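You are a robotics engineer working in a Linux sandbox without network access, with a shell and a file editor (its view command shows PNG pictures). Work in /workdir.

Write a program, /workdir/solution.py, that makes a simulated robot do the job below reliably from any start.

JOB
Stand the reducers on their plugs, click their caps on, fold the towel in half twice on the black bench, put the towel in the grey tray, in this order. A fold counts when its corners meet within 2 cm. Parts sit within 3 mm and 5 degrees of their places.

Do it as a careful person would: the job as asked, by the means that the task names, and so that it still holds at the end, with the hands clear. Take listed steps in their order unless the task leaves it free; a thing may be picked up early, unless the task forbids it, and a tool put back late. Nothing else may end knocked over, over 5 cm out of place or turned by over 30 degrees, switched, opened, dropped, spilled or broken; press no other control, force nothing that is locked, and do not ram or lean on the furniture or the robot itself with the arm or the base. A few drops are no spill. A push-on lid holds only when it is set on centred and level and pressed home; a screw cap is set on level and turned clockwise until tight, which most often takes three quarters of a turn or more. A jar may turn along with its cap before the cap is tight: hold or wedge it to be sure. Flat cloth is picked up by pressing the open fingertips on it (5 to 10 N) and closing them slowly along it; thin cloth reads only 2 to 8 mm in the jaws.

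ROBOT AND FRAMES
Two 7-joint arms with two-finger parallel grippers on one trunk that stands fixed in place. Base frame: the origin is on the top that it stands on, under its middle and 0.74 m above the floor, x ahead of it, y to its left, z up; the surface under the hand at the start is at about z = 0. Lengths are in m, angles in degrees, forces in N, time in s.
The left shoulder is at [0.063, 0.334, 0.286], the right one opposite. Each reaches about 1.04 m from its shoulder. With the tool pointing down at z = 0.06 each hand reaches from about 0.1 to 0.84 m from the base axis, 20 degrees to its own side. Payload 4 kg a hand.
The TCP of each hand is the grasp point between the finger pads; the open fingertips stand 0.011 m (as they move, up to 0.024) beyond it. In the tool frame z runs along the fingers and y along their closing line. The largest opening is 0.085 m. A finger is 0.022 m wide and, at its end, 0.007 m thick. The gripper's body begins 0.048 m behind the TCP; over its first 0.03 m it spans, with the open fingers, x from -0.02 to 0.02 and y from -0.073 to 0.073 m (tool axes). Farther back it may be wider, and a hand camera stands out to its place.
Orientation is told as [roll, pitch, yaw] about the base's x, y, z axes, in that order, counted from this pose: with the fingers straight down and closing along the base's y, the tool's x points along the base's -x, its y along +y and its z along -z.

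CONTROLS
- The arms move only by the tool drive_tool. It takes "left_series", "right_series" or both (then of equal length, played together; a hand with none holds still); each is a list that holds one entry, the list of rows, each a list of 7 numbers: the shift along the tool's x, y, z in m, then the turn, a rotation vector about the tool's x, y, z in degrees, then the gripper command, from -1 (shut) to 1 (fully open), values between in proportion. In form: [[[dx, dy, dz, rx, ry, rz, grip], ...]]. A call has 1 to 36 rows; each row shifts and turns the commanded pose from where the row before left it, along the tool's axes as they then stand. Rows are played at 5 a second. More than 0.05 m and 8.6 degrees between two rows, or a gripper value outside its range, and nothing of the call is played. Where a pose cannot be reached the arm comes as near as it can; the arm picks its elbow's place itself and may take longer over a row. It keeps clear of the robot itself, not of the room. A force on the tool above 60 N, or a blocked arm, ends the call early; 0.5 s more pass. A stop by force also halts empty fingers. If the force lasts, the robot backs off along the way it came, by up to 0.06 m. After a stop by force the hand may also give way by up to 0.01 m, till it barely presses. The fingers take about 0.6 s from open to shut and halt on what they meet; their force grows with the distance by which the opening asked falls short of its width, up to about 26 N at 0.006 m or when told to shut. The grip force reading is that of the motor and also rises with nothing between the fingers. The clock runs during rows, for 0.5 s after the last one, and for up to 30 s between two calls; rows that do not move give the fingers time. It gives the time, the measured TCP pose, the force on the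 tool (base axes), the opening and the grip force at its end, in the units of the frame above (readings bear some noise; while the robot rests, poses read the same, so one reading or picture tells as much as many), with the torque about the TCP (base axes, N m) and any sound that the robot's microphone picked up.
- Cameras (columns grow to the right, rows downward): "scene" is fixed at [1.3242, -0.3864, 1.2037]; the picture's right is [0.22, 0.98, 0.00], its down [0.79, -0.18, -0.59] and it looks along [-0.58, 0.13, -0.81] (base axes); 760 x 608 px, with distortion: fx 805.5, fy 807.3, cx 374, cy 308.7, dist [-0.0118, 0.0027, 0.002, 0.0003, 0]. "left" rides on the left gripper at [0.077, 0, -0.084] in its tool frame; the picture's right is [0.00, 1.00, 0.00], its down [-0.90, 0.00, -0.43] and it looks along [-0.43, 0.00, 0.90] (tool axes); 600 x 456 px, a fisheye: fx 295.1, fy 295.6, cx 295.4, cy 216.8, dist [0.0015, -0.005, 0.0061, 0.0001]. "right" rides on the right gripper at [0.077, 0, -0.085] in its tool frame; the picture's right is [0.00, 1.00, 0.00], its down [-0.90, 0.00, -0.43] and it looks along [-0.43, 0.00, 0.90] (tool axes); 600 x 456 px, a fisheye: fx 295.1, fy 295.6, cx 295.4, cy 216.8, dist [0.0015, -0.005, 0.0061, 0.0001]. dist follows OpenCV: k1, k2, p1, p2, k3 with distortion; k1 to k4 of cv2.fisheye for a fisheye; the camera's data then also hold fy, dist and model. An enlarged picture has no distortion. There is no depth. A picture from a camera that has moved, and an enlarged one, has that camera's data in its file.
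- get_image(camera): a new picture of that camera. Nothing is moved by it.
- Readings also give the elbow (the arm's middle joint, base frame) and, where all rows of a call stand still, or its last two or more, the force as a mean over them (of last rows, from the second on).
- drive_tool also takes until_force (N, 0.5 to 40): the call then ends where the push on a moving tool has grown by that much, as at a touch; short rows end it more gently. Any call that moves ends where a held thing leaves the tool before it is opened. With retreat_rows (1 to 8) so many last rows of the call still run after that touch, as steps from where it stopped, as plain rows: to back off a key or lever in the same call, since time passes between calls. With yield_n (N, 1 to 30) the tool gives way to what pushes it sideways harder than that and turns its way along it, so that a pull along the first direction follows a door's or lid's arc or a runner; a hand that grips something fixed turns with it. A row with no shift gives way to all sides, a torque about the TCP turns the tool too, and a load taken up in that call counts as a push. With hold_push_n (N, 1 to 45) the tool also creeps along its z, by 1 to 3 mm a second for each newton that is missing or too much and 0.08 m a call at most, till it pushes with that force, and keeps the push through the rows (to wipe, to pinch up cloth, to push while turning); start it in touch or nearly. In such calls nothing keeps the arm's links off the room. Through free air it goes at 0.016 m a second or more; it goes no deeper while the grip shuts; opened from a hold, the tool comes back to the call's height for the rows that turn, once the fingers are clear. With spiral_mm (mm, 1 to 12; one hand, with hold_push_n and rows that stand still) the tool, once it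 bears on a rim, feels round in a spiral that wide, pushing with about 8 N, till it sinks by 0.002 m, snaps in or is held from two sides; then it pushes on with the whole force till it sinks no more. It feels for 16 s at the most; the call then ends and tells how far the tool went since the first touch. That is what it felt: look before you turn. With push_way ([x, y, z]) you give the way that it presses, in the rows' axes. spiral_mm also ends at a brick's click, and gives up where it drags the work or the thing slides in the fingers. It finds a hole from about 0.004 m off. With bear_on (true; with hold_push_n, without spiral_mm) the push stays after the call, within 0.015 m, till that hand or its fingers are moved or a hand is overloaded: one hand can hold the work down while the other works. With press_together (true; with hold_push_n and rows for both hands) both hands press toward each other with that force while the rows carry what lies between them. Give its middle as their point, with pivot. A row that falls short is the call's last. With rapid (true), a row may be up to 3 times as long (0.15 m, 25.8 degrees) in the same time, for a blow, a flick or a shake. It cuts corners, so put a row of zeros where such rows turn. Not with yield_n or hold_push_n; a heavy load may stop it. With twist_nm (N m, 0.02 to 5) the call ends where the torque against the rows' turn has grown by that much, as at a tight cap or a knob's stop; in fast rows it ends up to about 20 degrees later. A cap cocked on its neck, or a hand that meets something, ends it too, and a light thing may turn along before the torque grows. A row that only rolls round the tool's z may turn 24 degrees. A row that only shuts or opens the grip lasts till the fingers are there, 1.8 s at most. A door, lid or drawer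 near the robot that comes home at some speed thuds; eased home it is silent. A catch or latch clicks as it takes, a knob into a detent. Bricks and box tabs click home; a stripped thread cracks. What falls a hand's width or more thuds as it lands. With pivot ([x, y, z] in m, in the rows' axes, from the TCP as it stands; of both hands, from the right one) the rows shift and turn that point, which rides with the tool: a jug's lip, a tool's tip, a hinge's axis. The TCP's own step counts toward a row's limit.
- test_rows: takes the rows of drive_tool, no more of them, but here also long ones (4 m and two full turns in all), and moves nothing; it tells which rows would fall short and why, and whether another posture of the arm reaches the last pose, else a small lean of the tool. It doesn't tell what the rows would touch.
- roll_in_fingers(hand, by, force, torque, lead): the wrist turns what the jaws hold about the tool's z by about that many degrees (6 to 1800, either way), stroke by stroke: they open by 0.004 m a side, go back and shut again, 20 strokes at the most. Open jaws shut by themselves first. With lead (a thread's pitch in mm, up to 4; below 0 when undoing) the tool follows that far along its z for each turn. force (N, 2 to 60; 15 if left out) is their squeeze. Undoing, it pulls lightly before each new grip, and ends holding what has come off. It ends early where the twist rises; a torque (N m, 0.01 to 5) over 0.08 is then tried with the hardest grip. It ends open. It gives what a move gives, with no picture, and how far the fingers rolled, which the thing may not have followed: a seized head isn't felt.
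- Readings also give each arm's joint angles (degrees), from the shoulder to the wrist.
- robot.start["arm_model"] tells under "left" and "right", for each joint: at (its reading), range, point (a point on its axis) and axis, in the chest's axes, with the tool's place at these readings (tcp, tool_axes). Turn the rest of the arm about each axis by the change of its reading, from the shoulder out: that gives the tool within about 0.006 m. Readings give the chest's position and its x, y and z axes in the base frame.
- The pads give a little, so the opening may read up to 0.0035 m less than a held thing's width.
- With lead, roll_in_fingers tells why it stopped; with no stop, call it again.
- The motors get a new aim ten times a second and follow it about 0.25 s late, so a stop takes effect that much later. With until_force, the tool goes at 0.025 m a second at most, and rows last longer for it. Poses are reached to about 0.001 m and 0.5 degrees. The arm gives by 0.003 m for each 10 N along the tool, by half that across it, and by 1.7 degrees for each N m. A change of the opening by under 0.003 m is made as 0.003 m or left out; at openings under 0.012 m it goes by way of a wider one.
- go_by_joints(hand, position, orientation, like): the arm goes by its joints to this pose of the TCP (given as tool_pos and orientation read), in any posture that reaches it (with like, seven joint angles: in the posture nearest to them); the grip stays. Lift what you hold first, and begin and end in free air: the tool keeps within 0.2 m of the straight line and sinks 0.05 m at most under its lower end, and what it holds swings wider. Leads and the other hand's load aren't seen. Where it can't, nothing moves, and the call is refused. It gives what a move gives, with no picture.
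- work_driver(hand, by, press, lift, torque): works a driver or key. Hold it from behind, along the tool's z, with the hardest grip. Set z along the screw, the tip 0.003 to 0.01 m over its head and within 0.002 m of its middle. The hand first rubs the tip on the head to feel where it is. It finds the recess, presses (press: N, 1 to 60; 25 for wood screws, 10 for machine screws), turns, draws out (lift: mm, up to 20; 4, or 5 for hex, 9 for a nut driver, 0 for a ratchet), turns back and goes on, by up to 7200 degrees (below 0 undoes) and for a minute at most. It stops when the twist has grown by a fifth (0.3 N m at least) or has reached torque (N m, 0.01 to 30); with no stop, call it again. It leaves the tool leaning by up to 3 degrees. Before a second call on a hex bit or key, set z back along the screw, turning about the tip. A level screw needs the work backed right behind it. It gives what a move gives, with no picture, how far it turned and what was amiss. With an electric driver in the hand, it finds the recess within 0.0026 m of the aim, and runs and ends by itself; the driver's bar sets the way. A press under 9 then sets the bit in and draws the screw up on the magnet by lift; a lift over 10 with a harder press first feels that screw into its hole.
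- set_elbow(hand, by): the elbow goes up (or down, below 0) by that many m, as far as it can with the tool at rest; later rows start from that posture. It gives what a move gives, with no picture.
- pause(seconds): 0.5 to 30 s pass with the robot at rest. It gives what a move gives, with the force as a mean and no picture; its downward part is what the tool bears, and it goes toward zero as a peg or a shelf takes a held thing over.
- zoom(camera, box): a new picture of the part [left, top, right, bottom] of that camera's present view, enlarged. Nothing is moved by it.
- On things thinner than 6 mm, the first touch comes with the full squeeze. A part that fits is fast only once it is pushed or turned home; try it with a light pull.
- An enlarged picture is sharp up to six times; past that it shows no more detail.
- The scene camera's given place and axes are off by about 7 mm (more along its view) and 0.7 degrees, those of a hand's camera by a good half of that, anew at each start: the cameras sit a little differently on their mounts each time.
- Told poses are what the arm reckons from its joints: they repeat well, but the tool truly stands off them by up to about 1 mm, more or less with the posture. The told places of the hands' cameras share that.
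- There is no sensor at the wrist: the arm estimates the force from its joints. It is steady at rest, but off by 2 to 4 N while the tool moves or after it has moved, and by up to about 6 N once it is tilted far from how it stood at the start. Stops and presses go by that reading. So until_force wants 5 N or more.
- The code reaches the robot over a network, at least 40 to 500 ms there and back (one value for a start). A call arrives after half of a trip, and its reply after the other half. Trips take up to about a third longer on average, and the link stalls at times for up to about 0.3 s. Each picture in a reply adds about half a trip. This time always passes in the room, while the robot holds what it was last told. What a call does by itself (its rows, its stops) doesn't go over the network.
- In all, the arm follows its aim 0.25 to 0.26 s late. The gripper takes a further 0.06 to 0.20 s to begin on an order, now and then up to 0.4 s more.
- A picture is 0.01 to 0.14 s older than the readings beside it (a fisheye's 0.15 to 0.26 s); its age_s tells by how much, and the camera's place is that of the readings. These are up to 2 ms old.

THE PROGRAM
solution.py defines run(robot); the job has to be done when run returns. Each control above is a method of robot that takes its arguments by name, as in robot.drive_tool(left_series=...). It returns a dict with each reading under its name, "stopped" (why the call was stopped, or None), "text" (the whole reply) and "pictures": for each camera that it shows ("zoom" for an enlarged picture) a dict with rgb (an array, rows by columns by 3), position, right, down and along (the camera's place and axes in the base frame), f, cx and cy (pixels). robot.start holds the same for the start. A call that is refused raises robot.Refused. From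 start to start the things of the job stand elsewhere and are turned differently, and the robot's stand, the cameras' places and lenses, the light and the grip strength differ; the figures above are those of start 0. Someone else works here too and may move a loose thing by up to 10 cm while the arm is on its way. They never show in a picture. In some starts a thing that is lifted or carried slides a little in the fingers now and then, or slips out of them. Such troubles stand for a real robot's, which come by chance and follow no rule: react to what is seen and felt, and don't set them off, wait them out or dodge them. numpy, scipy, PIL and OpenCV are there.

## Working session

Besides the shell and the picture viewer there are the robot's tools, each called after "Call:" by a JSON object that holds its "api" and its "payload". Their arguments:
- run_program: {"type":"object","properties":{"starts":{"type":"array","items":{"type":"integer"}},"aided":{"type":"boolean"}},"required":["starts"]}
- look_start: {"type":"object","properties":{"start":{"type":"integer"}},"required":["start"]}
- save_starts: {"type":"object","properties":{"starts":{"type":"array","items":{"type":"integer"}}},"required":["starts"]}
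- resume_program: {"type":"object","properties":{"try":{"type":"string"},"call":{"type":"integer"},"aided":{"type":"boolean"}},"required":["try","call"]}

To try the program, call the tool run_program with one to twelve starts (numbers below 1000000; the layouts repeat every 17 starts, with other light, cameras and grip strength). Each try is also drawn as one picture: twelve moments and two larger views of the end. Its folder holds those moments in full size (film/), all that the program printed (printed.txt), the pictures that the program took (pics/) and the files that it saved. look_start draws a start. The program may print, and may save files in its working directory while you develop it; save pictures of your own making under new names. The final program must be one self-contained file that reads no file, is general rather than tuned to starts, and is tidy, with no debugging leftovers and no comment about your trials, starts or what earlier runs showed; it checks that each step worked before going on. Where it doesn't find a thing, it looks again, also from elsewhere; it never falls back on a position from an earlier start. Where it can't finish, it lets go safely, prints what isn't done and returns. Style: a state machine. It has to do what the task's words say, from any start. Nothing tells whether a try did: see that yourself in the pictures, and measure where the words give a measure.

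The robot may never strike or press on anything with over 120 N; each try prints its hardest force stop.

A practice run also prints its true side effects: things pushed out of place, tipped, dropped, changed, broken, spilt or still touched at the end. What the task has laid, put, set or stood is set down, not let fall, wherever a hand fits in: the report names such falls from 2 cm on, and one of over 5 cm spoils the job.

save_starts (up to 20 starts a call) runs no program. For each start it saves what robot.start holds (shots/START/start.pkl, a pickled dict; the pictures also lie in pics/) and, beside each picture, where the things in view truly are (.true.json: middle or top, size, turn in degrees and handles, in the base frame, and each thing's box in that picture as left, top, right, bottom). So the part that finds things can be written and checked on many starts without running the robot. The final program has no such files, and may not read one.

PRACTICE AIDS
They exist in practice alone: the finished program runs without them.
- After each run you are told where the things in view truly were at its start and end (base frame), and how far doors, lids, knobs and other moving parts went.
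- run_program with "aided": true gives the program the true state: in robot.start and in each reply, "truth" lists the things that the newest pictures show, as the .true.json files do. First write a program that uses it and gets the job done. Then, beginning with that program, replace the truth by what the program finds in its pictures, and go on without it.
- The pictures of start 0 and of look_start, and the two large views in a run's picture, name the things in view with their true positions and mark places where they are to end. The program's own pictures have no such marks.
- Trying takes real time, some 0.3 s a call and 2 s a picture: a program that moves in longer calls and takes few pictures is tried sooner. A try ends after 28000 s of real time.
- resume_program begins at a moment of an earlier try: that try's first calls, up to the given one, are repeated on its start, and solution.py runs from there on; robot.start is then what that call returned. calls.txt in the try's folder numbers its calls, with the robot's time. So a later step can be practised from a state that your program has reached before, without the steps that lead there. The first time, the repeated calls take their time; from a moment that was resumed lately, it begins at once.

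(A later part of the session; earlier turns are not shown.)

View /workdir/view/t.png

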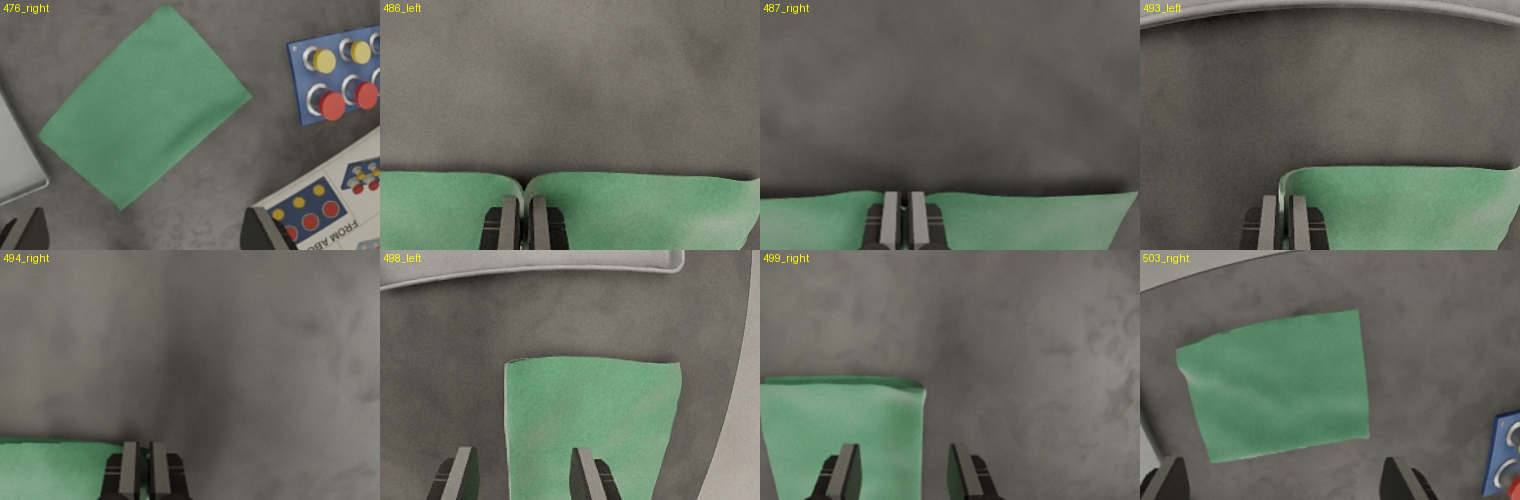

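```bash
cd /workdir; ls; ls dev dev/src; wc -l dev/src/*; cat dev/build.sh; cat dev/src/00_head.py dev/src/05_dbg.py dev/src/10_view.py
```

```text
dev
pics
runs
shots
solution.py
start0
view
dev:
base.py
build.sh
cam0.py
crop.py
e1.py
e10.py
e11.py
e12.py
e13.py
e14.py
e15.py
e16.py
e17.py
e18.py
e19.py
e2.py
e20.py
e21.py
e22.py
e23.py
e24.py
e25.py
e3.py
e4.py
e5.py
e6.py
e7.py
e8.py
e9.py
exp_fit.py
geo_fit.py
hx.py
last.sh
lib.py
src
t_find.py
t_green.py
t_out.py
tile.py
x.pkl

dev/src:
00_head.py
05_dbg.py
10_view.py
20_things.py
25_cloth.py
30_body.py
40_fit.py
  105 dev/src/00_head.py
    9 dev/src/05_dbg.py
  218 dev/src/10_view.py
  257 dev/src/20_things.py
   89 dev/src/25_cloth.py
  232 dev/src/30_body.py
  207 dev/src/40_fit.py
 1117 total
#!/bin/bash
cd /workdir; cat dev/src/[0-8]*.py "$@" > solution.py; python3 -c "import ast;ast.parse(open('solution.py').read())"
"""Fits reducers and dust caps on their plate, then folds the towel twice and lays it in the tray.

Lengths are in metres, angles in degrees and places in the robot's base frame. A pose of a hand is
[x, y, z, yaw, lean, side]: the TCP, its turn about the vertical, and its tilt about the closing
line (lean) and across it (side).
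"""
import itertools
from dataclasses import dataclass, field

import cv2
import numpy as np
from scipy import ndimage
from scipy.optimize import least_squares, minimize
from scipy.spatial.transform import Rotation

HANDS = ("left", "right")
UP = np.array([0.0, 0.0, 1.0])
TOOL_DOWN = np.diag([-1.0, 1.0, -1.0])
OPEN = 0.085


class Trouble(Exception):
    """A step has not worked; the state machine decides how to go on."""


# ---------------------------------------------------------------- geometry

def norm(v):
    return np.linalg.norm(v, axis=-1)


def unit(v):
    v = np.asarray(v, float)
    return v / np.maximum(norm(v), 1e-9)[..., None]


def heading(degrees):
    angle = np.radians(degrees)
    return np.stack([np.cos(angle), np.sin(angle)], -1)


def bearing(v):
    v = np.asarray(v, float)
    return np.degrees(np.arctan2(v[..., 1], v[..., 0]))


def across(v):
    """The plane vector turned by a quarter turn to the left."""
    v = np.asarray(v, float)
    return np.stack([-v[..., 1], v[..., 0]], -1)


def wrap(degrees):
    return (degrees + 180.0) % 360.0 - 180.0


def at_height(xy, z):
    xy = np.asarray(xy, float)[..., :2]
    return np.concatenate([xy, np.broadcast_to(z, xy.shape[:-1])[..., None]], -1)


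def grid(*axes):
    return np.stack(np.meshgrid(*axes, indexing="ij"), -1)


def ring(count):
    return heading(np.arange(count) * 360.0 / count)


def tool_axes(pose):
    """The tool's axes, as columns, of one pose or an array of them."""
    pose = np.asarray(pose, float)
    flat = pose.reshape(-1, 6)
    turn = Rotation.from_rotvec(flat[:, 3:4] * UP, degrees=True).as_matrix()
    tilt = Rotation.from_rotvec(flat[:, [5, 4, 3]] * [1, 1, 0], degrees=True).as_matrix()
    return (turn @ TOOL_DOWN @ tilt).reshape(pose.shape[:-1] + (3, 3))


def tool_angles(axes):
    """Yaw, lean and side of a tool with these axes."""
    whole = Rotation.from_matrix(TOOL_DOWN @ axes)
    quat = whole.as_quat()
    twist = 2 * np.arctan2(quat[2], quat[3])
    side, lean, _ = (Rotation.from_rotvec(-twist * UP) * whole).as_rotvec(degrees=True)
    return np.array([wrap(-np.degrees(twist)), lean, side])


def shifted(pose, by):
    pose = np.array(pose, float)
    pose[..., :len(by)] += by
    return pose


def raised(pose, z):
    pose = np.array(pose, float)
    pose[..., 2] = z
    return pose


def tip_reach(width):
    """How far the fingertips stand beyond the TCP at this opening."""
    return np.interp(width, [0, 0.018, 0.035, 0.046, 0.055, 0.07, 0.085],
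                     [0.0239, 0.0242, 0.0232, 0.0217, 0.02, 0.0162, 0.0106])


def dbg(*args):
    def fmt(a):
        if isinstance(a, (list, tuple)): return '[' + ' '.join(fmt(b) for b in a) + ']'
        if isinstance(a, np.ndarray): return fmt(a.tolist()) if a.ndim else fmt(a.item())
        if isinstance(a, (float, np.floating)): return ('%.3f' if abs(a) < 1 else '%.1f') % a
        return str(a)
    with open('dbg.txt', 'a') as f: f.write(' '.join(fmt(a) for a in args) + '\n')


# ---------------------------------------------------------------- pictures

class View:
    """A picture, its camera and the colour measures that the finders work on."""

    def __init__(self, picture, camera, tool=None):
        self.camera = camera
        self.tool = tool
        self.rgb = picture["rgb"]
        self.told_place = np.array(picture["position"], float)
        u, _, vt = np.linalg.svd(np.array([picture[k] for k in ("right", "down", "along")], float))
        self.told_axes = u @ vt
        self.focal = np.array([picture["f"], picture.get("fy", picture["f"])])
        self.centre = np.array([picture["cx"], picture["cy"]])
        self.fisheye = picture.get("model") == "fisheye"
        self.dist = np.array(picture.get("dist", np.zeros(5)), float)
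        self.mount(np.zeros(6))
        self.clear = self._clear_part()
        self._measure_colours()

    def mount(self, error):
        """Correct the told camera by a shift and a turn in its own axes."""
        self.place = self.told_place + error[:3] @ self.told_axes
        self.axes = cv2.Rodrigues(np.array(error[3:], float))[0].T @ self.told_axes
        return self

    def _bent(self, q):
        """Where the lens puts the camera-frame directions q, in focal lengths."""
        k = self.dist
        if self.fisheye:
            radius = np.hypot(q[..., 0], q[..., 1]) + 1e-12
            angle = np.arctan2(radius, q[..., 2])
            bend = np.polyval([k[3], k[2], k[1], k[0], 1], np.minimum(angle, 1.4) ** 2)
            return q[..., :2] * (angle * bend / radius)[..., None]
        depth = np.maximum(q[..., 2], 1e-3)
        x, y = q[..., 0] / depth, q[..., 1] / depth
        r2 = np.minimum(x * x + y * y, 3.0)
        bend = np.polyval([k[4], k[1], k[0], 1], r2)
        return np.stack([x * bend + 2 * k[2] * x * y + k[3] * (r2 + 2 * x * x),
                         y * bend + k[2] * (r2 + 2 * y * y) + 2 * k[3] * x * y], -1)

    def project(self, points):
        return self._bent((np.asarray(points, float) - self.place) @ self.axes.T) * self.focal + self.centre

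    def rays(self, pixels):
        wanted = (np.asarray(pixels, float) - self.centre) / self.focal
        guess = wanted
        for _ in range(4):
            if self.fisheye:
                angle = norm(guess)
                q = at_height(unit(guess) * np.sin(angle)[..., None], np.cos(angle))
            else:
                q = at_height(guess, 1.0)
            guess = guess + wanted - self._bent(q)
        return unit(q) @ self.axes

    def on_level(self, pixels, z):
        """Where the rays of these pixels meet the level z."""
        rays = self.rays(pixels)
        return (self.place + rays * ((z - self.place[2]) / np.minimum(rays[..., 2], -0.02))[..., None])[..., :2]

    def read(self, image, pixels, outside=0.0):
        """The image's values at these pixels."""
        pixels = np.asarray(pixels, float)
        flat = pixels.reshape(-1, 2).T[::-1]
        return ndimage.map_coordinates(image, flat, output=np.float32, order=1, cval=outside).reshape(pixels.shape[:-1])

    def shows(self, points):
        return self.read(self.clear, self.project(points)) > 0.99

    def pixel_size(self, point):
        return norm(point - self.place) / self.focal[0]

    def _clear_part(self):
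        """Ones where the picture shows the room, zeros at its border and on the camera's own hand."""
        clear = np.zeros(self.rgb.shape[:2], np.uint8)
        clear[3:-3, 3:-3] = 1
        if self.fisheye:
            rows, columns = np.indices(clear.shape)
            clear[np.hypot(columns - self.centre[0], rows - self.centre[1]) > 1.03 * self.focal[0]] = 0
        if self.tool is not None:
            place, axes, width = self.tool
            gap, tip = width / 2, tip_reach(width)
            pad = [(gap - 0.002, tip + 0.003), (gap + 0.010, tip + 0.003), (gap + 0.016, tip - 0.04), (gap - 0.002, tip - 0.04)]
            link = [(gap - 0.001, tip - 0.042), (gap + 0.03, tip - 0.036), (gap / 2 + 0.055, -0.08), (gap / 2, -0.075)]
            palm = [(0.0, -0.06), (0.03, -0.06), (0.06, -0.12), (0.0, -0.12)]
            for sign, (outline, half) in itertools.product((-1, 1), ((pad, 0.014), (link, 0.02), (palm, 0.022))):
                corners = np.array([(x, sign * y, z) for y, z in outline for x in (-half, half)])
                hull = cv2.convexHull(self.project(place + corners @ axes.T).round().astype(np.int32))
                cv2.fillConvexPoly(clear, hull, 0)
        return clear

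    def _measure_colours(self):
        """Brightness and four colour measures, free of the picture's colour cast."""
        rgb = cv2.GaussianBlur(self.rgb.astype(np.float32), (0, 0), 0.6) + 6
        some = rgb[::4, ::4][self.clear[::4, ::4] > 0]
        some = some[(some.min(1) > 35) & (some.max(1) < 250)]
        shares = some / some.mean(1, keepdims=True)
        grey = np.ones(3)
        for spread in (0.2, 0.1, 0.05):
            near = shares[norm(shares - grey) < spread]
            grey = np.median(near, 0) if len(near) > 50 else grey
        r, g, b = np.moveaxis(rgb / grey.astype(np.float32), -1, 0)
        self.bright = (r + g + b) / 3
        level = self.bright + 15
        self.colours = {"red": (r - g - np.maximum(g - b, 0)) / level,
                        "yellow": (np.minimum(r, g) - b - np.abs(r - g) / 2) / level,
                        "green": (g - np.maximum(r, b - 0.3 * np.maximum(b - r, 0))) / level,
                        "blue": (b - np.maximum(r, 2 * g - b)) / level,
                        "pale": (r - b) / level,
                        "bright": np.log(level)}


class Plan:
    """A grid on the bench, on which pictures are laid out as seen from above."""

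    def __init__(self, low, high, step):
        self.low, self.step = np.array(low, float), step
        self.places = grid(np.arange(low[0], high[0], step), np.arange(low[1], high[1], step))

    @classmethod
    def around(cls, middle, half, step):
        return cls(np.array(middle[:2]) - half, np.array(middle[:2]) + half, step)

    def lay(self, view, z, *images):
        pixels = view.project(at_height(self.places, z)).astype(np.float32)
        return [cv2.remap(np.asarray(image, np.float32), pixels, None, cv2.INTER_LINEAR) for image in images]

    def place(self, cells):
        return self.low + np.asarray(cells, float) * self.step

    def cell(self, places):
        return (np.asarray(places, float)[..., :2] - self.low) / self.step

    def read(self, image, places, outside=0.0):
        cells = self.cell(places)
        values = ndimage.map_coordinates(image, cells.reshape(-1, 2).T, output=np.float32, order=1, cval=outside)
        return values.reshape(cells.shape[:-1])

    def peaks(self, score, least, apart):
        size = 2 * int(apart / self.step) + 1
        tops = (score >= cv2.dilate(score, np.ones((size, size), np.uint8))) & (score > least)
        return sorted(((float(score[tuple(c)]), self.place(c)) for c in np.argwhere(tops)), key=lambda peak: -peak[0])

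    def ring_match(self, image, valid, radius, sign, soft):
        """For every cell, the share of a circle round it along which the image has an edge.

        The sign is 1 for a rise outward, -1 for a fall and 0 for either; soft is the
        slope per cell that counts as half an edge.
        """
        slopes = [cv2.Sobel(image, cv2.CV_32F, dx, dy, scale=0.125) for dx, dy in ((0, 1), (1, 0))]
        size = np.hypot(*slopes)
        gx, gy = (slope * (valid > 0.99) / (size + soft) for slope in slopes)
        reach = int(radius / self.step) + 3
        offsets = grid(*[np.arange(-reach, reach + 1.0)] * 2)
        weight = np.exp(-0.5 * ((norm(offsets) - radius / self.step) / 0.7) ** 2)
        nx, ny = np.moveaxis(unit(offsets), -1, 0)
        if sign:
            terms = ((gx, sign * nx), (gy, sign * ny))
        else:
            scale = 1 / np.maximum(np.hypot(gx, gy), 1e-6)
            terms = (((gx * gx - gy * gy) * scale, nx * nx - ny * ny), (2 * gx * gy * scale, 2 * nx * ny))
        return sum(cv2.filter2D(part.astype(np.float32), -1, kernel * weight / weight.sum()) for part, kernel in terms)


@dataclass
class Edges:
    """Points of a model's outline, and the edges that a picture shows beside them."""
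    view: View
    points: np.ndarray
    normals: np.ndarray
    pixels: np.ndarray
    sought: int

    def misses(self, points):
        """Pixels by which the model's points miss their edges when they stand at these places."""
        return np.sum((self.view.project(points) - self.pixels) * self.normals, -1)


def find_edges(view, measure, sign, points, places, normals, reach):
    """Seek an edge of a colour measure within reach pixels of each model point, along its normal."""
    steps = np.arange(-reach - 1.5, reach + 1.6, 0.5)
    start = view.project(places)
    line = start[:, None] + normals[:, None] * steps[:, None]
    visible = view.read(view.clear, line).min(1) > 0.99
    slope = ndimage.gaussian_filter1d(view.read(view.colours[measure], line), 1.3, axis=1, order=1)
    slope = slope * sign if sign else np.abs(slope)
    best = 2 + (slope * np.exp(-0.5 * (steps / (1.2 * reach)) ** 2))[:, 2:-2].argmax(1)
    before, top, after = (slope[np.arange(len(best)), best + k] for k in (-1, 0, 1))
    offset = steps[best] + np.clip(0.25 * (before - after) / np.minimum(before - 2 * top + after, -1e-9), -0.5, 0.5)
    good = visible & (top > 0.012) & (np.abs(offset) < reach)
    return Edges(view, points[good], normals[good], (start + normals * offset[:, None])[good], int(visible.sum()))


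def round_outline(view, circles, foot, axes):
    """Points and normals of the outline of a round body, given by (radius, height) circles."""
    points = np.concatenate([at_height(radius * ring(96), height) for radius, height in circles])
    normals = ring(40)
    return points[np.argmax(view.project(foot + points @ axes.T) @ normals.T, 0)], normals


def fit_edges(edges, placed, guess, spread):
    """The parameters that lay the outlines on their edges, and the share of the outlines that then fits.

    placed(parameters, points) tells where model points stand; spread is how far each
    parameter is expected to lie from the guess.
    """
    guess, spread = np.asarray(guess, float), np.asarray(spread, float)

    def misses(parameters):
        return np.concatenate([e.misses(placed(parameters, e.points)) for e in edges])

    steps = least_squares(lambda s: np.r_[misses(guess + s * spread), 0.5 * s], np.zeros(len(guess)),
                          loss="soft_l1", f_scale=0.4, max_nfev=20).x
    found = guess + steps * spread
    return found, np.sum(np.abs(misses(found)) < 1.2) / max(sum(e.sought for e in edges), 30)
```

```bash
cd /workdir; cat dev/src/20_things.py dev/src/25_cloth.py
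```

```text
# ---------------------------------------------------------------- the rigid things

@dataclass(frozen=True)
class Kind:
    """A round thing. Each outline is a colour measure, its sign outward, and (radius, height) circles."""
    name: str
    size: str
    radius: float
    height: float
    grip_width: float
    grip_height: float
    outlines: tuple
    colour: str = ""


def reducer_kind(size, foot, top, bore, height):
    outlines = (("bright", 0, ((top, height),)), ("bright", 1, ((bore, height),)), ("bright", -1, ((foot, 0.003),)))
    return Kind(f"{size} reducer", size, foot, height, 2 * top, height - 0.016, outlines)


def cap_kind(size, colour, radius):
    outlines = ((colour, -1, ((radius, 0.0), (radius, 0.0115))),)
    return Kind(f"{colour} cap", size, radius, 0.012, 2 * radius, 0.002, outlines, colour)


def plug_kind(size, radius):
    outlines = (("pale", -1, ((radius, 0.0), (radius, 0.0085), (radius - 0.0028, 0.012))),)
    return Kind(f"{size} plug", size, radius, 0.012, 0.0, 0.0, outlines)


REDUCERS = {"large": reducer_kind("large", 0.0275, 0.0198, 0.0118, 0.045),
            "small": reducer_kind("small", 0.020, 0.0148, 0.0078, 0.040)}
CAPS = {"large": cap_kind("large", "red", 0.023), "small": cap_kind("small", "yellow", 0.0182)}
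PLUGS = {"large": plug_kind("large", 0.0195), "small": plug_kind("small", 0.0115)}
PLATE_TOP = 0.012
PLATE_HALF = np.array([0.114, 0.070])
SEATS = [(size, np.array([x, y])) for size, y in (("large", -0.036), ("small", 0.036)) for x in (-0.075, 0.0, 0.075)]
LEAFLET_HALF = np.array([0.21, 0.0965])
LEAFLET_SLOPE = np.array([-0.134, 0.265])
BENCH_PART = ((0.0, -1.1), (1.1, 0.35))


@dataclass
class Part:
    kind: Kind
    place: np.ndarray
    score: float = 0.0


def on_bench(pose, local):
    """Plane points of a thing that stands at [x, y, yaw], in the base frame."""
    pose, local = np.asarray(pose, float), np.asarray(local, float)
    ahead = heading(pose[..., 2])
    return pose[..., :2] + local[..., :1] * ahead + local[..., 1:2] * across(ahead)


def in_frame(pose, places):
    """Base-frame places in the frame of a thing that stands at [x, y, yaw]."""
    offset, ahead = np.asarray(places, float)[..., :2] - pose[:2], heading(pose[2])
    return np.stack([offset @ ahead, offset @ across(ahead)], -1)


def kind_edges(view, kind, foot, reach, axes=np.eye(3), outlines=None):
    """The edges of a round thing whose foot is about at this place."""
    found = []
    for measure, sign, circles in outlines or kind.outlines:
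        points, normals = round_outline(view, circles, foot, axes)
        if kind in REDUCERS.values() and circles[0][1] < kind.height / 2:
            eye = (view.place - foot) @ axes
            hidden = np.zeros(len(points), bool)
            for radius, height in ((kind.grip_width / 2, kind.height), (0.8 * kind.radius, 0.016)):
                crossing = points + (eye - points) * (height - points[:, 2:]) / (eye[2] - points[:, 2:])
                hidden |= norm(crossing[:, :2]) < radius + 0.002
            points, normals = points[~hidden], normals[~hidden]
        if len(points):
            found.append(find_edges(view, measure, sign, points, foot + points @ axes.T, normals, reach))
    return found


def measure_upright(view, kind, place, level=0.0, doubt=0.004):
    """The exact place of an upright round thing that stands near this one, and how well it fits."""
    fit = 0.0
    for reach in (max(doubt / view.pixel_size(at_height(place, level)), 2.5), 2.5, 2.0):
        edges = kind_edges(view, kind, at_height(place, level), reach)
        place, fit = fit_edges(edges, lambda xy, points: points + at_height(xy, level), place, [0.01, 0.01])
    return place, fit


def upright_score(view, plan, kind, level=0.0):
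    """For each cell, how much the picture looks as if such a thing stood there."""
    blur = max(0.6, 0.4 * plan.step / view.pixel_size(at_height(plan.places.mean((0, 1)), 0.0)))
    scores = []
    for measure, sign, circles in kind.outlines:
        radius, height = np.mean(circles, 0)
        image, valid = plan.lay(view, level + height, cv2.GaussianBlur(view.colours[measure], (0, 0), blur), view.clear)
        scores.append(np.maximum(plan.ring_match(image, valid, radius, sign, 0.02), 0.0))
    return np.prod(scores, 0) ** (1 / len(scores))


def find_parts(view, kinds, plan):
    """The upright reducers and caps of these kinds that the picture shows on the bench."""
    found = []
    for kind in kinds:
        for score, place in plan.peaks(upright_score(view, plan, kind), 0.4, 0.015)[:8]:
            if kind.colour:
                inside = view.read(view.colours[kind.colour], view.project(at_height(place + 0.6 * kind.radius * ring(8), 0.008)))
                if np.median(inside) < 0.12:
                    continue
            place, fit = measure_upright(view, kind, place, doubt=0.003)
            if score * fit > 0.4:
                found.append(Part(kind, place, score * fit))
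    kept = []
    for part in sorted(found, key=lambda p: -p.score):
        if all(norm(part.place - other.place) > 0.03 for other in kept):
            kept.append(part)
    return kept


def seat_place(plate, index):
    return on_bench(plate, SEATS[index][1])


def find_plate(view):
    """[x, y, yaw] of the blue plate, from its six plugs, or None."""
    plan = Plan(*BENCH_PART, 0.002)
    matches = {size: cv2.GaussianBlur(upright_score(view, plan, kind, PLATE_TOP), (0, 0), 1.0) for size, kind in PLUGS.items()}
    blue = plan.lay(view, PLATE_TOP, view.colours["blue"])[0]
    between = np.array([(x, y) for x in (-0.04, 0.04) for y in (-0.05, 0.0, 0.05)])
    best, plate = 0.25, None
    for _, middle in plan.peaks(matches["large"], 0.2, 0.02)[:30]:
        yaws = np.arange(0.0, 360.0, 1.5)
        poses = np.c_[middle - SEATS[1][1][1] * across(heading(yaws)), yaws]
        score = np.mean([plan.read(matches[size], on_bench(poses, local)) for size, local in SEATS], 0)
        score *= np.mean(plan.read(blue, on_bench(poses[:, None], between)) > 0.08, 1)
        if score.max() > best:
            best, plate = score.max(), poses[score.argmax()]
    return plate


def plug_edges(view, plate, reach, seats=range(len(SEATS))):
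    """The edges of the bare plugs, with their model points in the plate's frame."""
    axes = Rotation.from_euler("z", plate[2], degrees=True).as_matrix()
    found = []
    for index in seats:
        size, local = SEATS[index]
        edges = kind_edges(view, PLUGS[size], at_height(seat_place(plate, index), PLATE_TOP), reach, axes)[0]
        edges.points = edges.points + at_height(local, PLATE_TOP)
        found.append(edges)
    return found


def on_plate(plate, points):
    return at_height(on_bench(plate, points), points[:, 2])


def measure_plate(view, plate, seats=range(len(SEATS))):
    fit = 0.0
    for reach in (5.0, 3.0, 2.0):
        plate, fit = fit_edges(plug_edges(view, plate, reach, seats), on_plate, plate, [0.01, 0.01, 2.0])
    return plate, fit


def calibrate_on_plate(views, plates):
    """The error of a hand camera's mount, the plate's pose and the fit, from views of the plugs from several sides."""
    spread = np.array([0.004] * 3 + [0.008] * 3 + [0.01, 0.01, 1.0])
    guess, steps = np.r_[np.zeros(6), plates[-1]], np.zeros(9)

    def misses(steps):
        values = guess + steps * spread
        for view in views:
            view.mount(values[:6])
        return np.concatenate([e.misses(on_plate(values[6:], e.points)) for e in edges] + [3 * steps])

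    for reach in (7.0, 3.0, 2.0):
        edges = [e for view, plate in zip(views, plates) for e in plug_edges(view, plate, reach)]
        steps = least_squares(misses, steps, loss="soft_l1", f_scale=0.6).x
        fit = np.sum(np.abs(misses(steps)) < 1.2) / sum(e.sought for e in edges)
        values = guess + steps * spread
        plates = [values[6:]] * len(views)
    return values[:6], values[6:], fit


def calibrate_on_parts(view, seen, known):
    """The error of a camera's mount, from where its picture shows things whose places are known."""
    def middles(parts):
        return np.array([at_height(p.place, 0.7 * p.kind.height) for p in parts])

    offsets = [k.place - s.place for s in seen for k in known if s.kind == k.kind and norm(k.place - s.place) < 0.07]
    if len(offsets) < 3:
        return None
    shift = max(offsets, key=lambda o: sum(norm(o - other) < 0.012 for other in offsets))
    pairs = [(s, k) for s in seen for k in known if s.kind == k.kind and norm(k.place - s.place - shift) < 0.02]
    if len(pairs) < 3:
        return None
    pixels = view.project(middles([s for s, _ in pairs]))
    points = middles([k for _, k in pairs])
    spread = np.array([0.004] * 3 + [0.008] * 3) * (1 if view.fisheye else 2)
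    steps = least_squares(lambda s: np.r_[(view.mount(s * spread).project(points) - pixels).ravel(), 0.5 * s],
                          np.zeros(6), loss="soft_l1", f_scale=0.7).x
    return steps * spread


def measure_held(view, kind, foot):
    """Where the foot of a held part is, by how much the part has swung about the closing line, and the fit."""
    axes = view.tool[1]

    def swung(angle):
        return Rotation.from_rotvec(axes[:, 1] * angle, degrees=True).as_matrix()

    def placed(values, points):
        return foot + kind.height * UP + values[:3] + (points - kind.height * UP) @ swung(values[3]).T

    values, fit = np.zeros(4), 0.0
    for reach in (9.0, 5.0, 3.0, 2.0):
        edges = kind_edges(view, kind, placed(values, np.zeros(3)), reach, swung(values[3]))
        values, fit = fit_edges(edges, placed, values, [0.004, 0.004, 0.001 if kind.colour else 0.004, 0.3 if kind.colour else 4.0])
    return placed(values, np.zeros(3)), values[3], fit


def leaflet_points(leaflet, along, up):
    """Points of the leaflet's face, by their distance along its foot and their share of its height."""
    local = np.stack([along, -LEAFLET_HALF[1] - LEAFLET_SLOPE[0] * up], -1)
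    places = on_bench(leaflet, local)
    return at_height(places, LEAFLET_SLOPE[1] * up)


def find_leaflet(view):
    """[x, y, yaw] of the standing leaflet, from its light sheet and its dark blue panel, and how well it fits."""
    bench = np.percentile(view.colours["bright"][view.clear > 0], 25)
    paper = np.clip((view.colours["bright"] - bench - 0.15) / 0.25, 0, 1) * (np.abs(view.colours["pale"]) < 0.2)
    panel = np.clip(view.colours["blue"] / 0.15, 0, 1)
    spots = np.clip(np.maximum(view.colours["red"], view.colours["yellow"]) / 0.2, 0, 1)
    marks = [(paper, grid(np.linspace(-0.195, 0.195, 9), [0.035, 0.5]), 1.0),
             (paper, grid([-0.2, -0.1, 0.04, 0.2], [0.1, 0.25, 0.4]), 1.0),
             (paper, grid(np.linspace(-0.195, 0.195, 9), [-0.04]), -1.0),
             (panel, grid([0.062, 0.102, 0.146, 0.187], [0.1, 0.21, 0.355]), 1.5),
             (spots, grid([0.081, 0.124, 0.167], [0.14, 0.29]), 1.0)]

    def score(poses, blur):
        total = 0.0
        for image, where, weight in marks:
            where = where.reshape(-1, 2)
            pixels = view.project(leaflet_points(poses[:, None], where[:, 0], where[:, 1]))
            total = total + weight * view.read(cv2.GaussianBlur(image.astype(np.float32), (0, 0), blur), pixels).mean(1)
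        return total

    poses = grid(np.arange(-0.2, 0.8, 0.016), np.arange(-1.0, 0.0, 0.016), np.arange(30.0, 200.0, 6.0)).reshape(-1, 3)
    first = view.read(cv2.GaussianBlur(panel, (0, 0), 5), view.project(leaflet_points(poses, np.array(0.124), np.array(0.22))))
    poses = poses[first > 0.15]
    if not len(poses):
        return None, 0.0
    near = grid(*[np.linspace(-0.012, 0.012, 7)] * 2, np.linspace(-4, 4, 7)).reshape(-1, 3)
    poses = (poses[np.argsort(-score(poses, 3.0))[:12], None] + near).reshape(-1, 3)
    scores = score(poses, 1.0)
    return poses[scores.argmax()], float(scores.max())


# ---------------------------------------------------------------- the towel's outline

TOWEL = np.array([0.386, 0.292])


@dataclass
class Tip:
    """A point at which the towel's outline turns; its flaw is small where it looks like a flat corner."""
    place: np.ndarray
    inward: np.ndarray
    flaw: float


def fit_line(points):
    """A point and the direction of the line through these points."""
    line = cv2.fitLine(np.float32(points) * 1000, cv2.DIST_HUBER, 1.0, 0.01, 0.01).ravel().astype(float)
    return line[2:] / 1000, line[:2] * np.sign(line[:2] @ (points[-1] - points[0]))


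def crossing(first, second):
    (a, along_a), (b, along_b) = first, second
    slant = along_a @ across(along_b)
    return a + along_a * ((b - a) @ across(along_b)) / (slant if abs(slant) > 0.05 else 0.05)


class Outline:
    """The towel as a picture shows it from above: points round it, counterclockwise and one STEP apart."""
    STEP = 0.002

    def __init__(self, view, points, hidden):
        self.view, self.points, self.hidden = view, points, hidden
        self.area = cv2.contourArea(np.float32(points))
        self.middle = (points.min(0) + points.max(0)) / 2

    @classmethod
    def find(cls, view, level=0.003):
        green = view.colours["green"]
        excess = cv2.GaussianBlur((green * (view.bright + 15)).astype(np.float32), (0, 0), 0.5)
        share = excess / np.maximum(cv2.dilate(excess, np.ones((5, 5), np.uint8)), 4.0)
        plan = Plan((-0.15, -0.95), (1.0, 0.45), 0.001)
        green, share, clear = plan.lay(view, level, green, share, view.clear)
        cloth = cv2.morphologyEx(np.uint8((green > 0.045) & (share > 0.45) & (clear > 0.99)), cv2.MORPH_CLOSE, np.ones((5, 5), np.uint8))
        labels, count = ndimage.label(cloth)
        sure = np.bincount(labels[green > 0.12], minlength=count + 2)[1:]
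        if sure.max() * plan.step ** 2 < 0.002:
            return None
        border = max(cv2.findContours(np.uint8(labels == 1 + sure.argmax()), cv2.RETR_EXTERNAL, cv2.CHAIN_APPROX_NONE)[0], key=len)
        border = ndimage.gaussian_filter1d(plan.place(border[:, 0, ::-1]), 1.5, axis=0, mode="wrap")
        if cv2.contourArea(np.float32(border), oriented=True) < 0:
            border = border[::-1]
        length = np.r_[0, np.cumsum(norm(np.diff(border, axis=0)))]
        points = np.stack([np.interp(np.arange(0, length[-1], cls.STEP), length, axis) for axis in border.T], -1)
        return cls(view, points, plan.read(cv2.erode(clear, np.ones((9, 9), np.uint8)), points) < 0.99)

    def stretch(self, index, near, far):
        """The points from near to far along the outline from this one; backward where these are negative."""
        steps = np.arange(round(abs(near) / self.STEP), round(abs(far) / self.STEP) + 1)
        return self.points[(index + int(np.sign(far)) * steps) % len(self.points)]

    def covers(self, places):
        """How far inside the outline these places lie."""
        border = np.float32(self.points * 1000)
        return np.array([cv2.pointPolygonTest(border, (1000 * x, 1000 * y), True) for x, y in np.reshape(places, (-1, 2))]) / 1000

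    def tips(self):
        """The outline's tips, the most corner-like first."""
        span = int(0.024 / self.STEP)
        ahead, behind = (unit(np.roll(self.points, shift, 0) - self.points) for shift in (-span, span))
        angle = (bearing(behind) - bearing(ahead)) % 360
        tips = []
        for index in np.flatnonzero((angle < 140) & (angle <= ndimage.minimum_filter1d(angle, 2 * span, mode="wrap")) & ~self.hidden):
            sides = [self.stretch(index, 0.008, far) for far in (0.05, -0.05)]
            lines = [fit_line(side) for side in sides]
            bent = max(np.abs((side - point) @ across(along)).max() for side, (point, along) in zip(sides, lines))
            square = abs((bearing(lines[1][1]) - bearing(lines[0][1])) % 360 - 90)
            blunt = norm(crossing(*lines) - self.points[index])
            flaw = square / 15 + bent / 0.004 + max(blunt - 0.003, 0) / 0.006
            tips.append(Tip(self.points[index], unit(ahead[index] + behind[index]), float(flaw)))
        return sorted(tips, key=lambda tip: tip.flaw)

    def corners(self):
        """The corners of the quadrangle that the outline follows, with a long side first, and how far it strays from it."""
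        box = cv2.boxPoints(cv2.minAreaRect(np.float32(self.points * 1000))).astype(float) / 1000
        nearest = np.sort(norm(self.points - box[:, None]).argmin(1))
        corners = np.array([crossing(fit_line(self.stretch(i, 0.016, 0.08)), fit_line(self.stretch(i, -0.016, -0.08))) for i in nearest])
        sides = np.roll(corners, -1, 0) - corners
        inside = np.sum((self.points[:, None] - corners) * across(unit(sides)), -1).min(1)
        first = int(norm(sides)[1::2].sum() > norm(sides)[::2].sum())
        return np.roll(corners, -first, 0), np.abs(inside).max()
```

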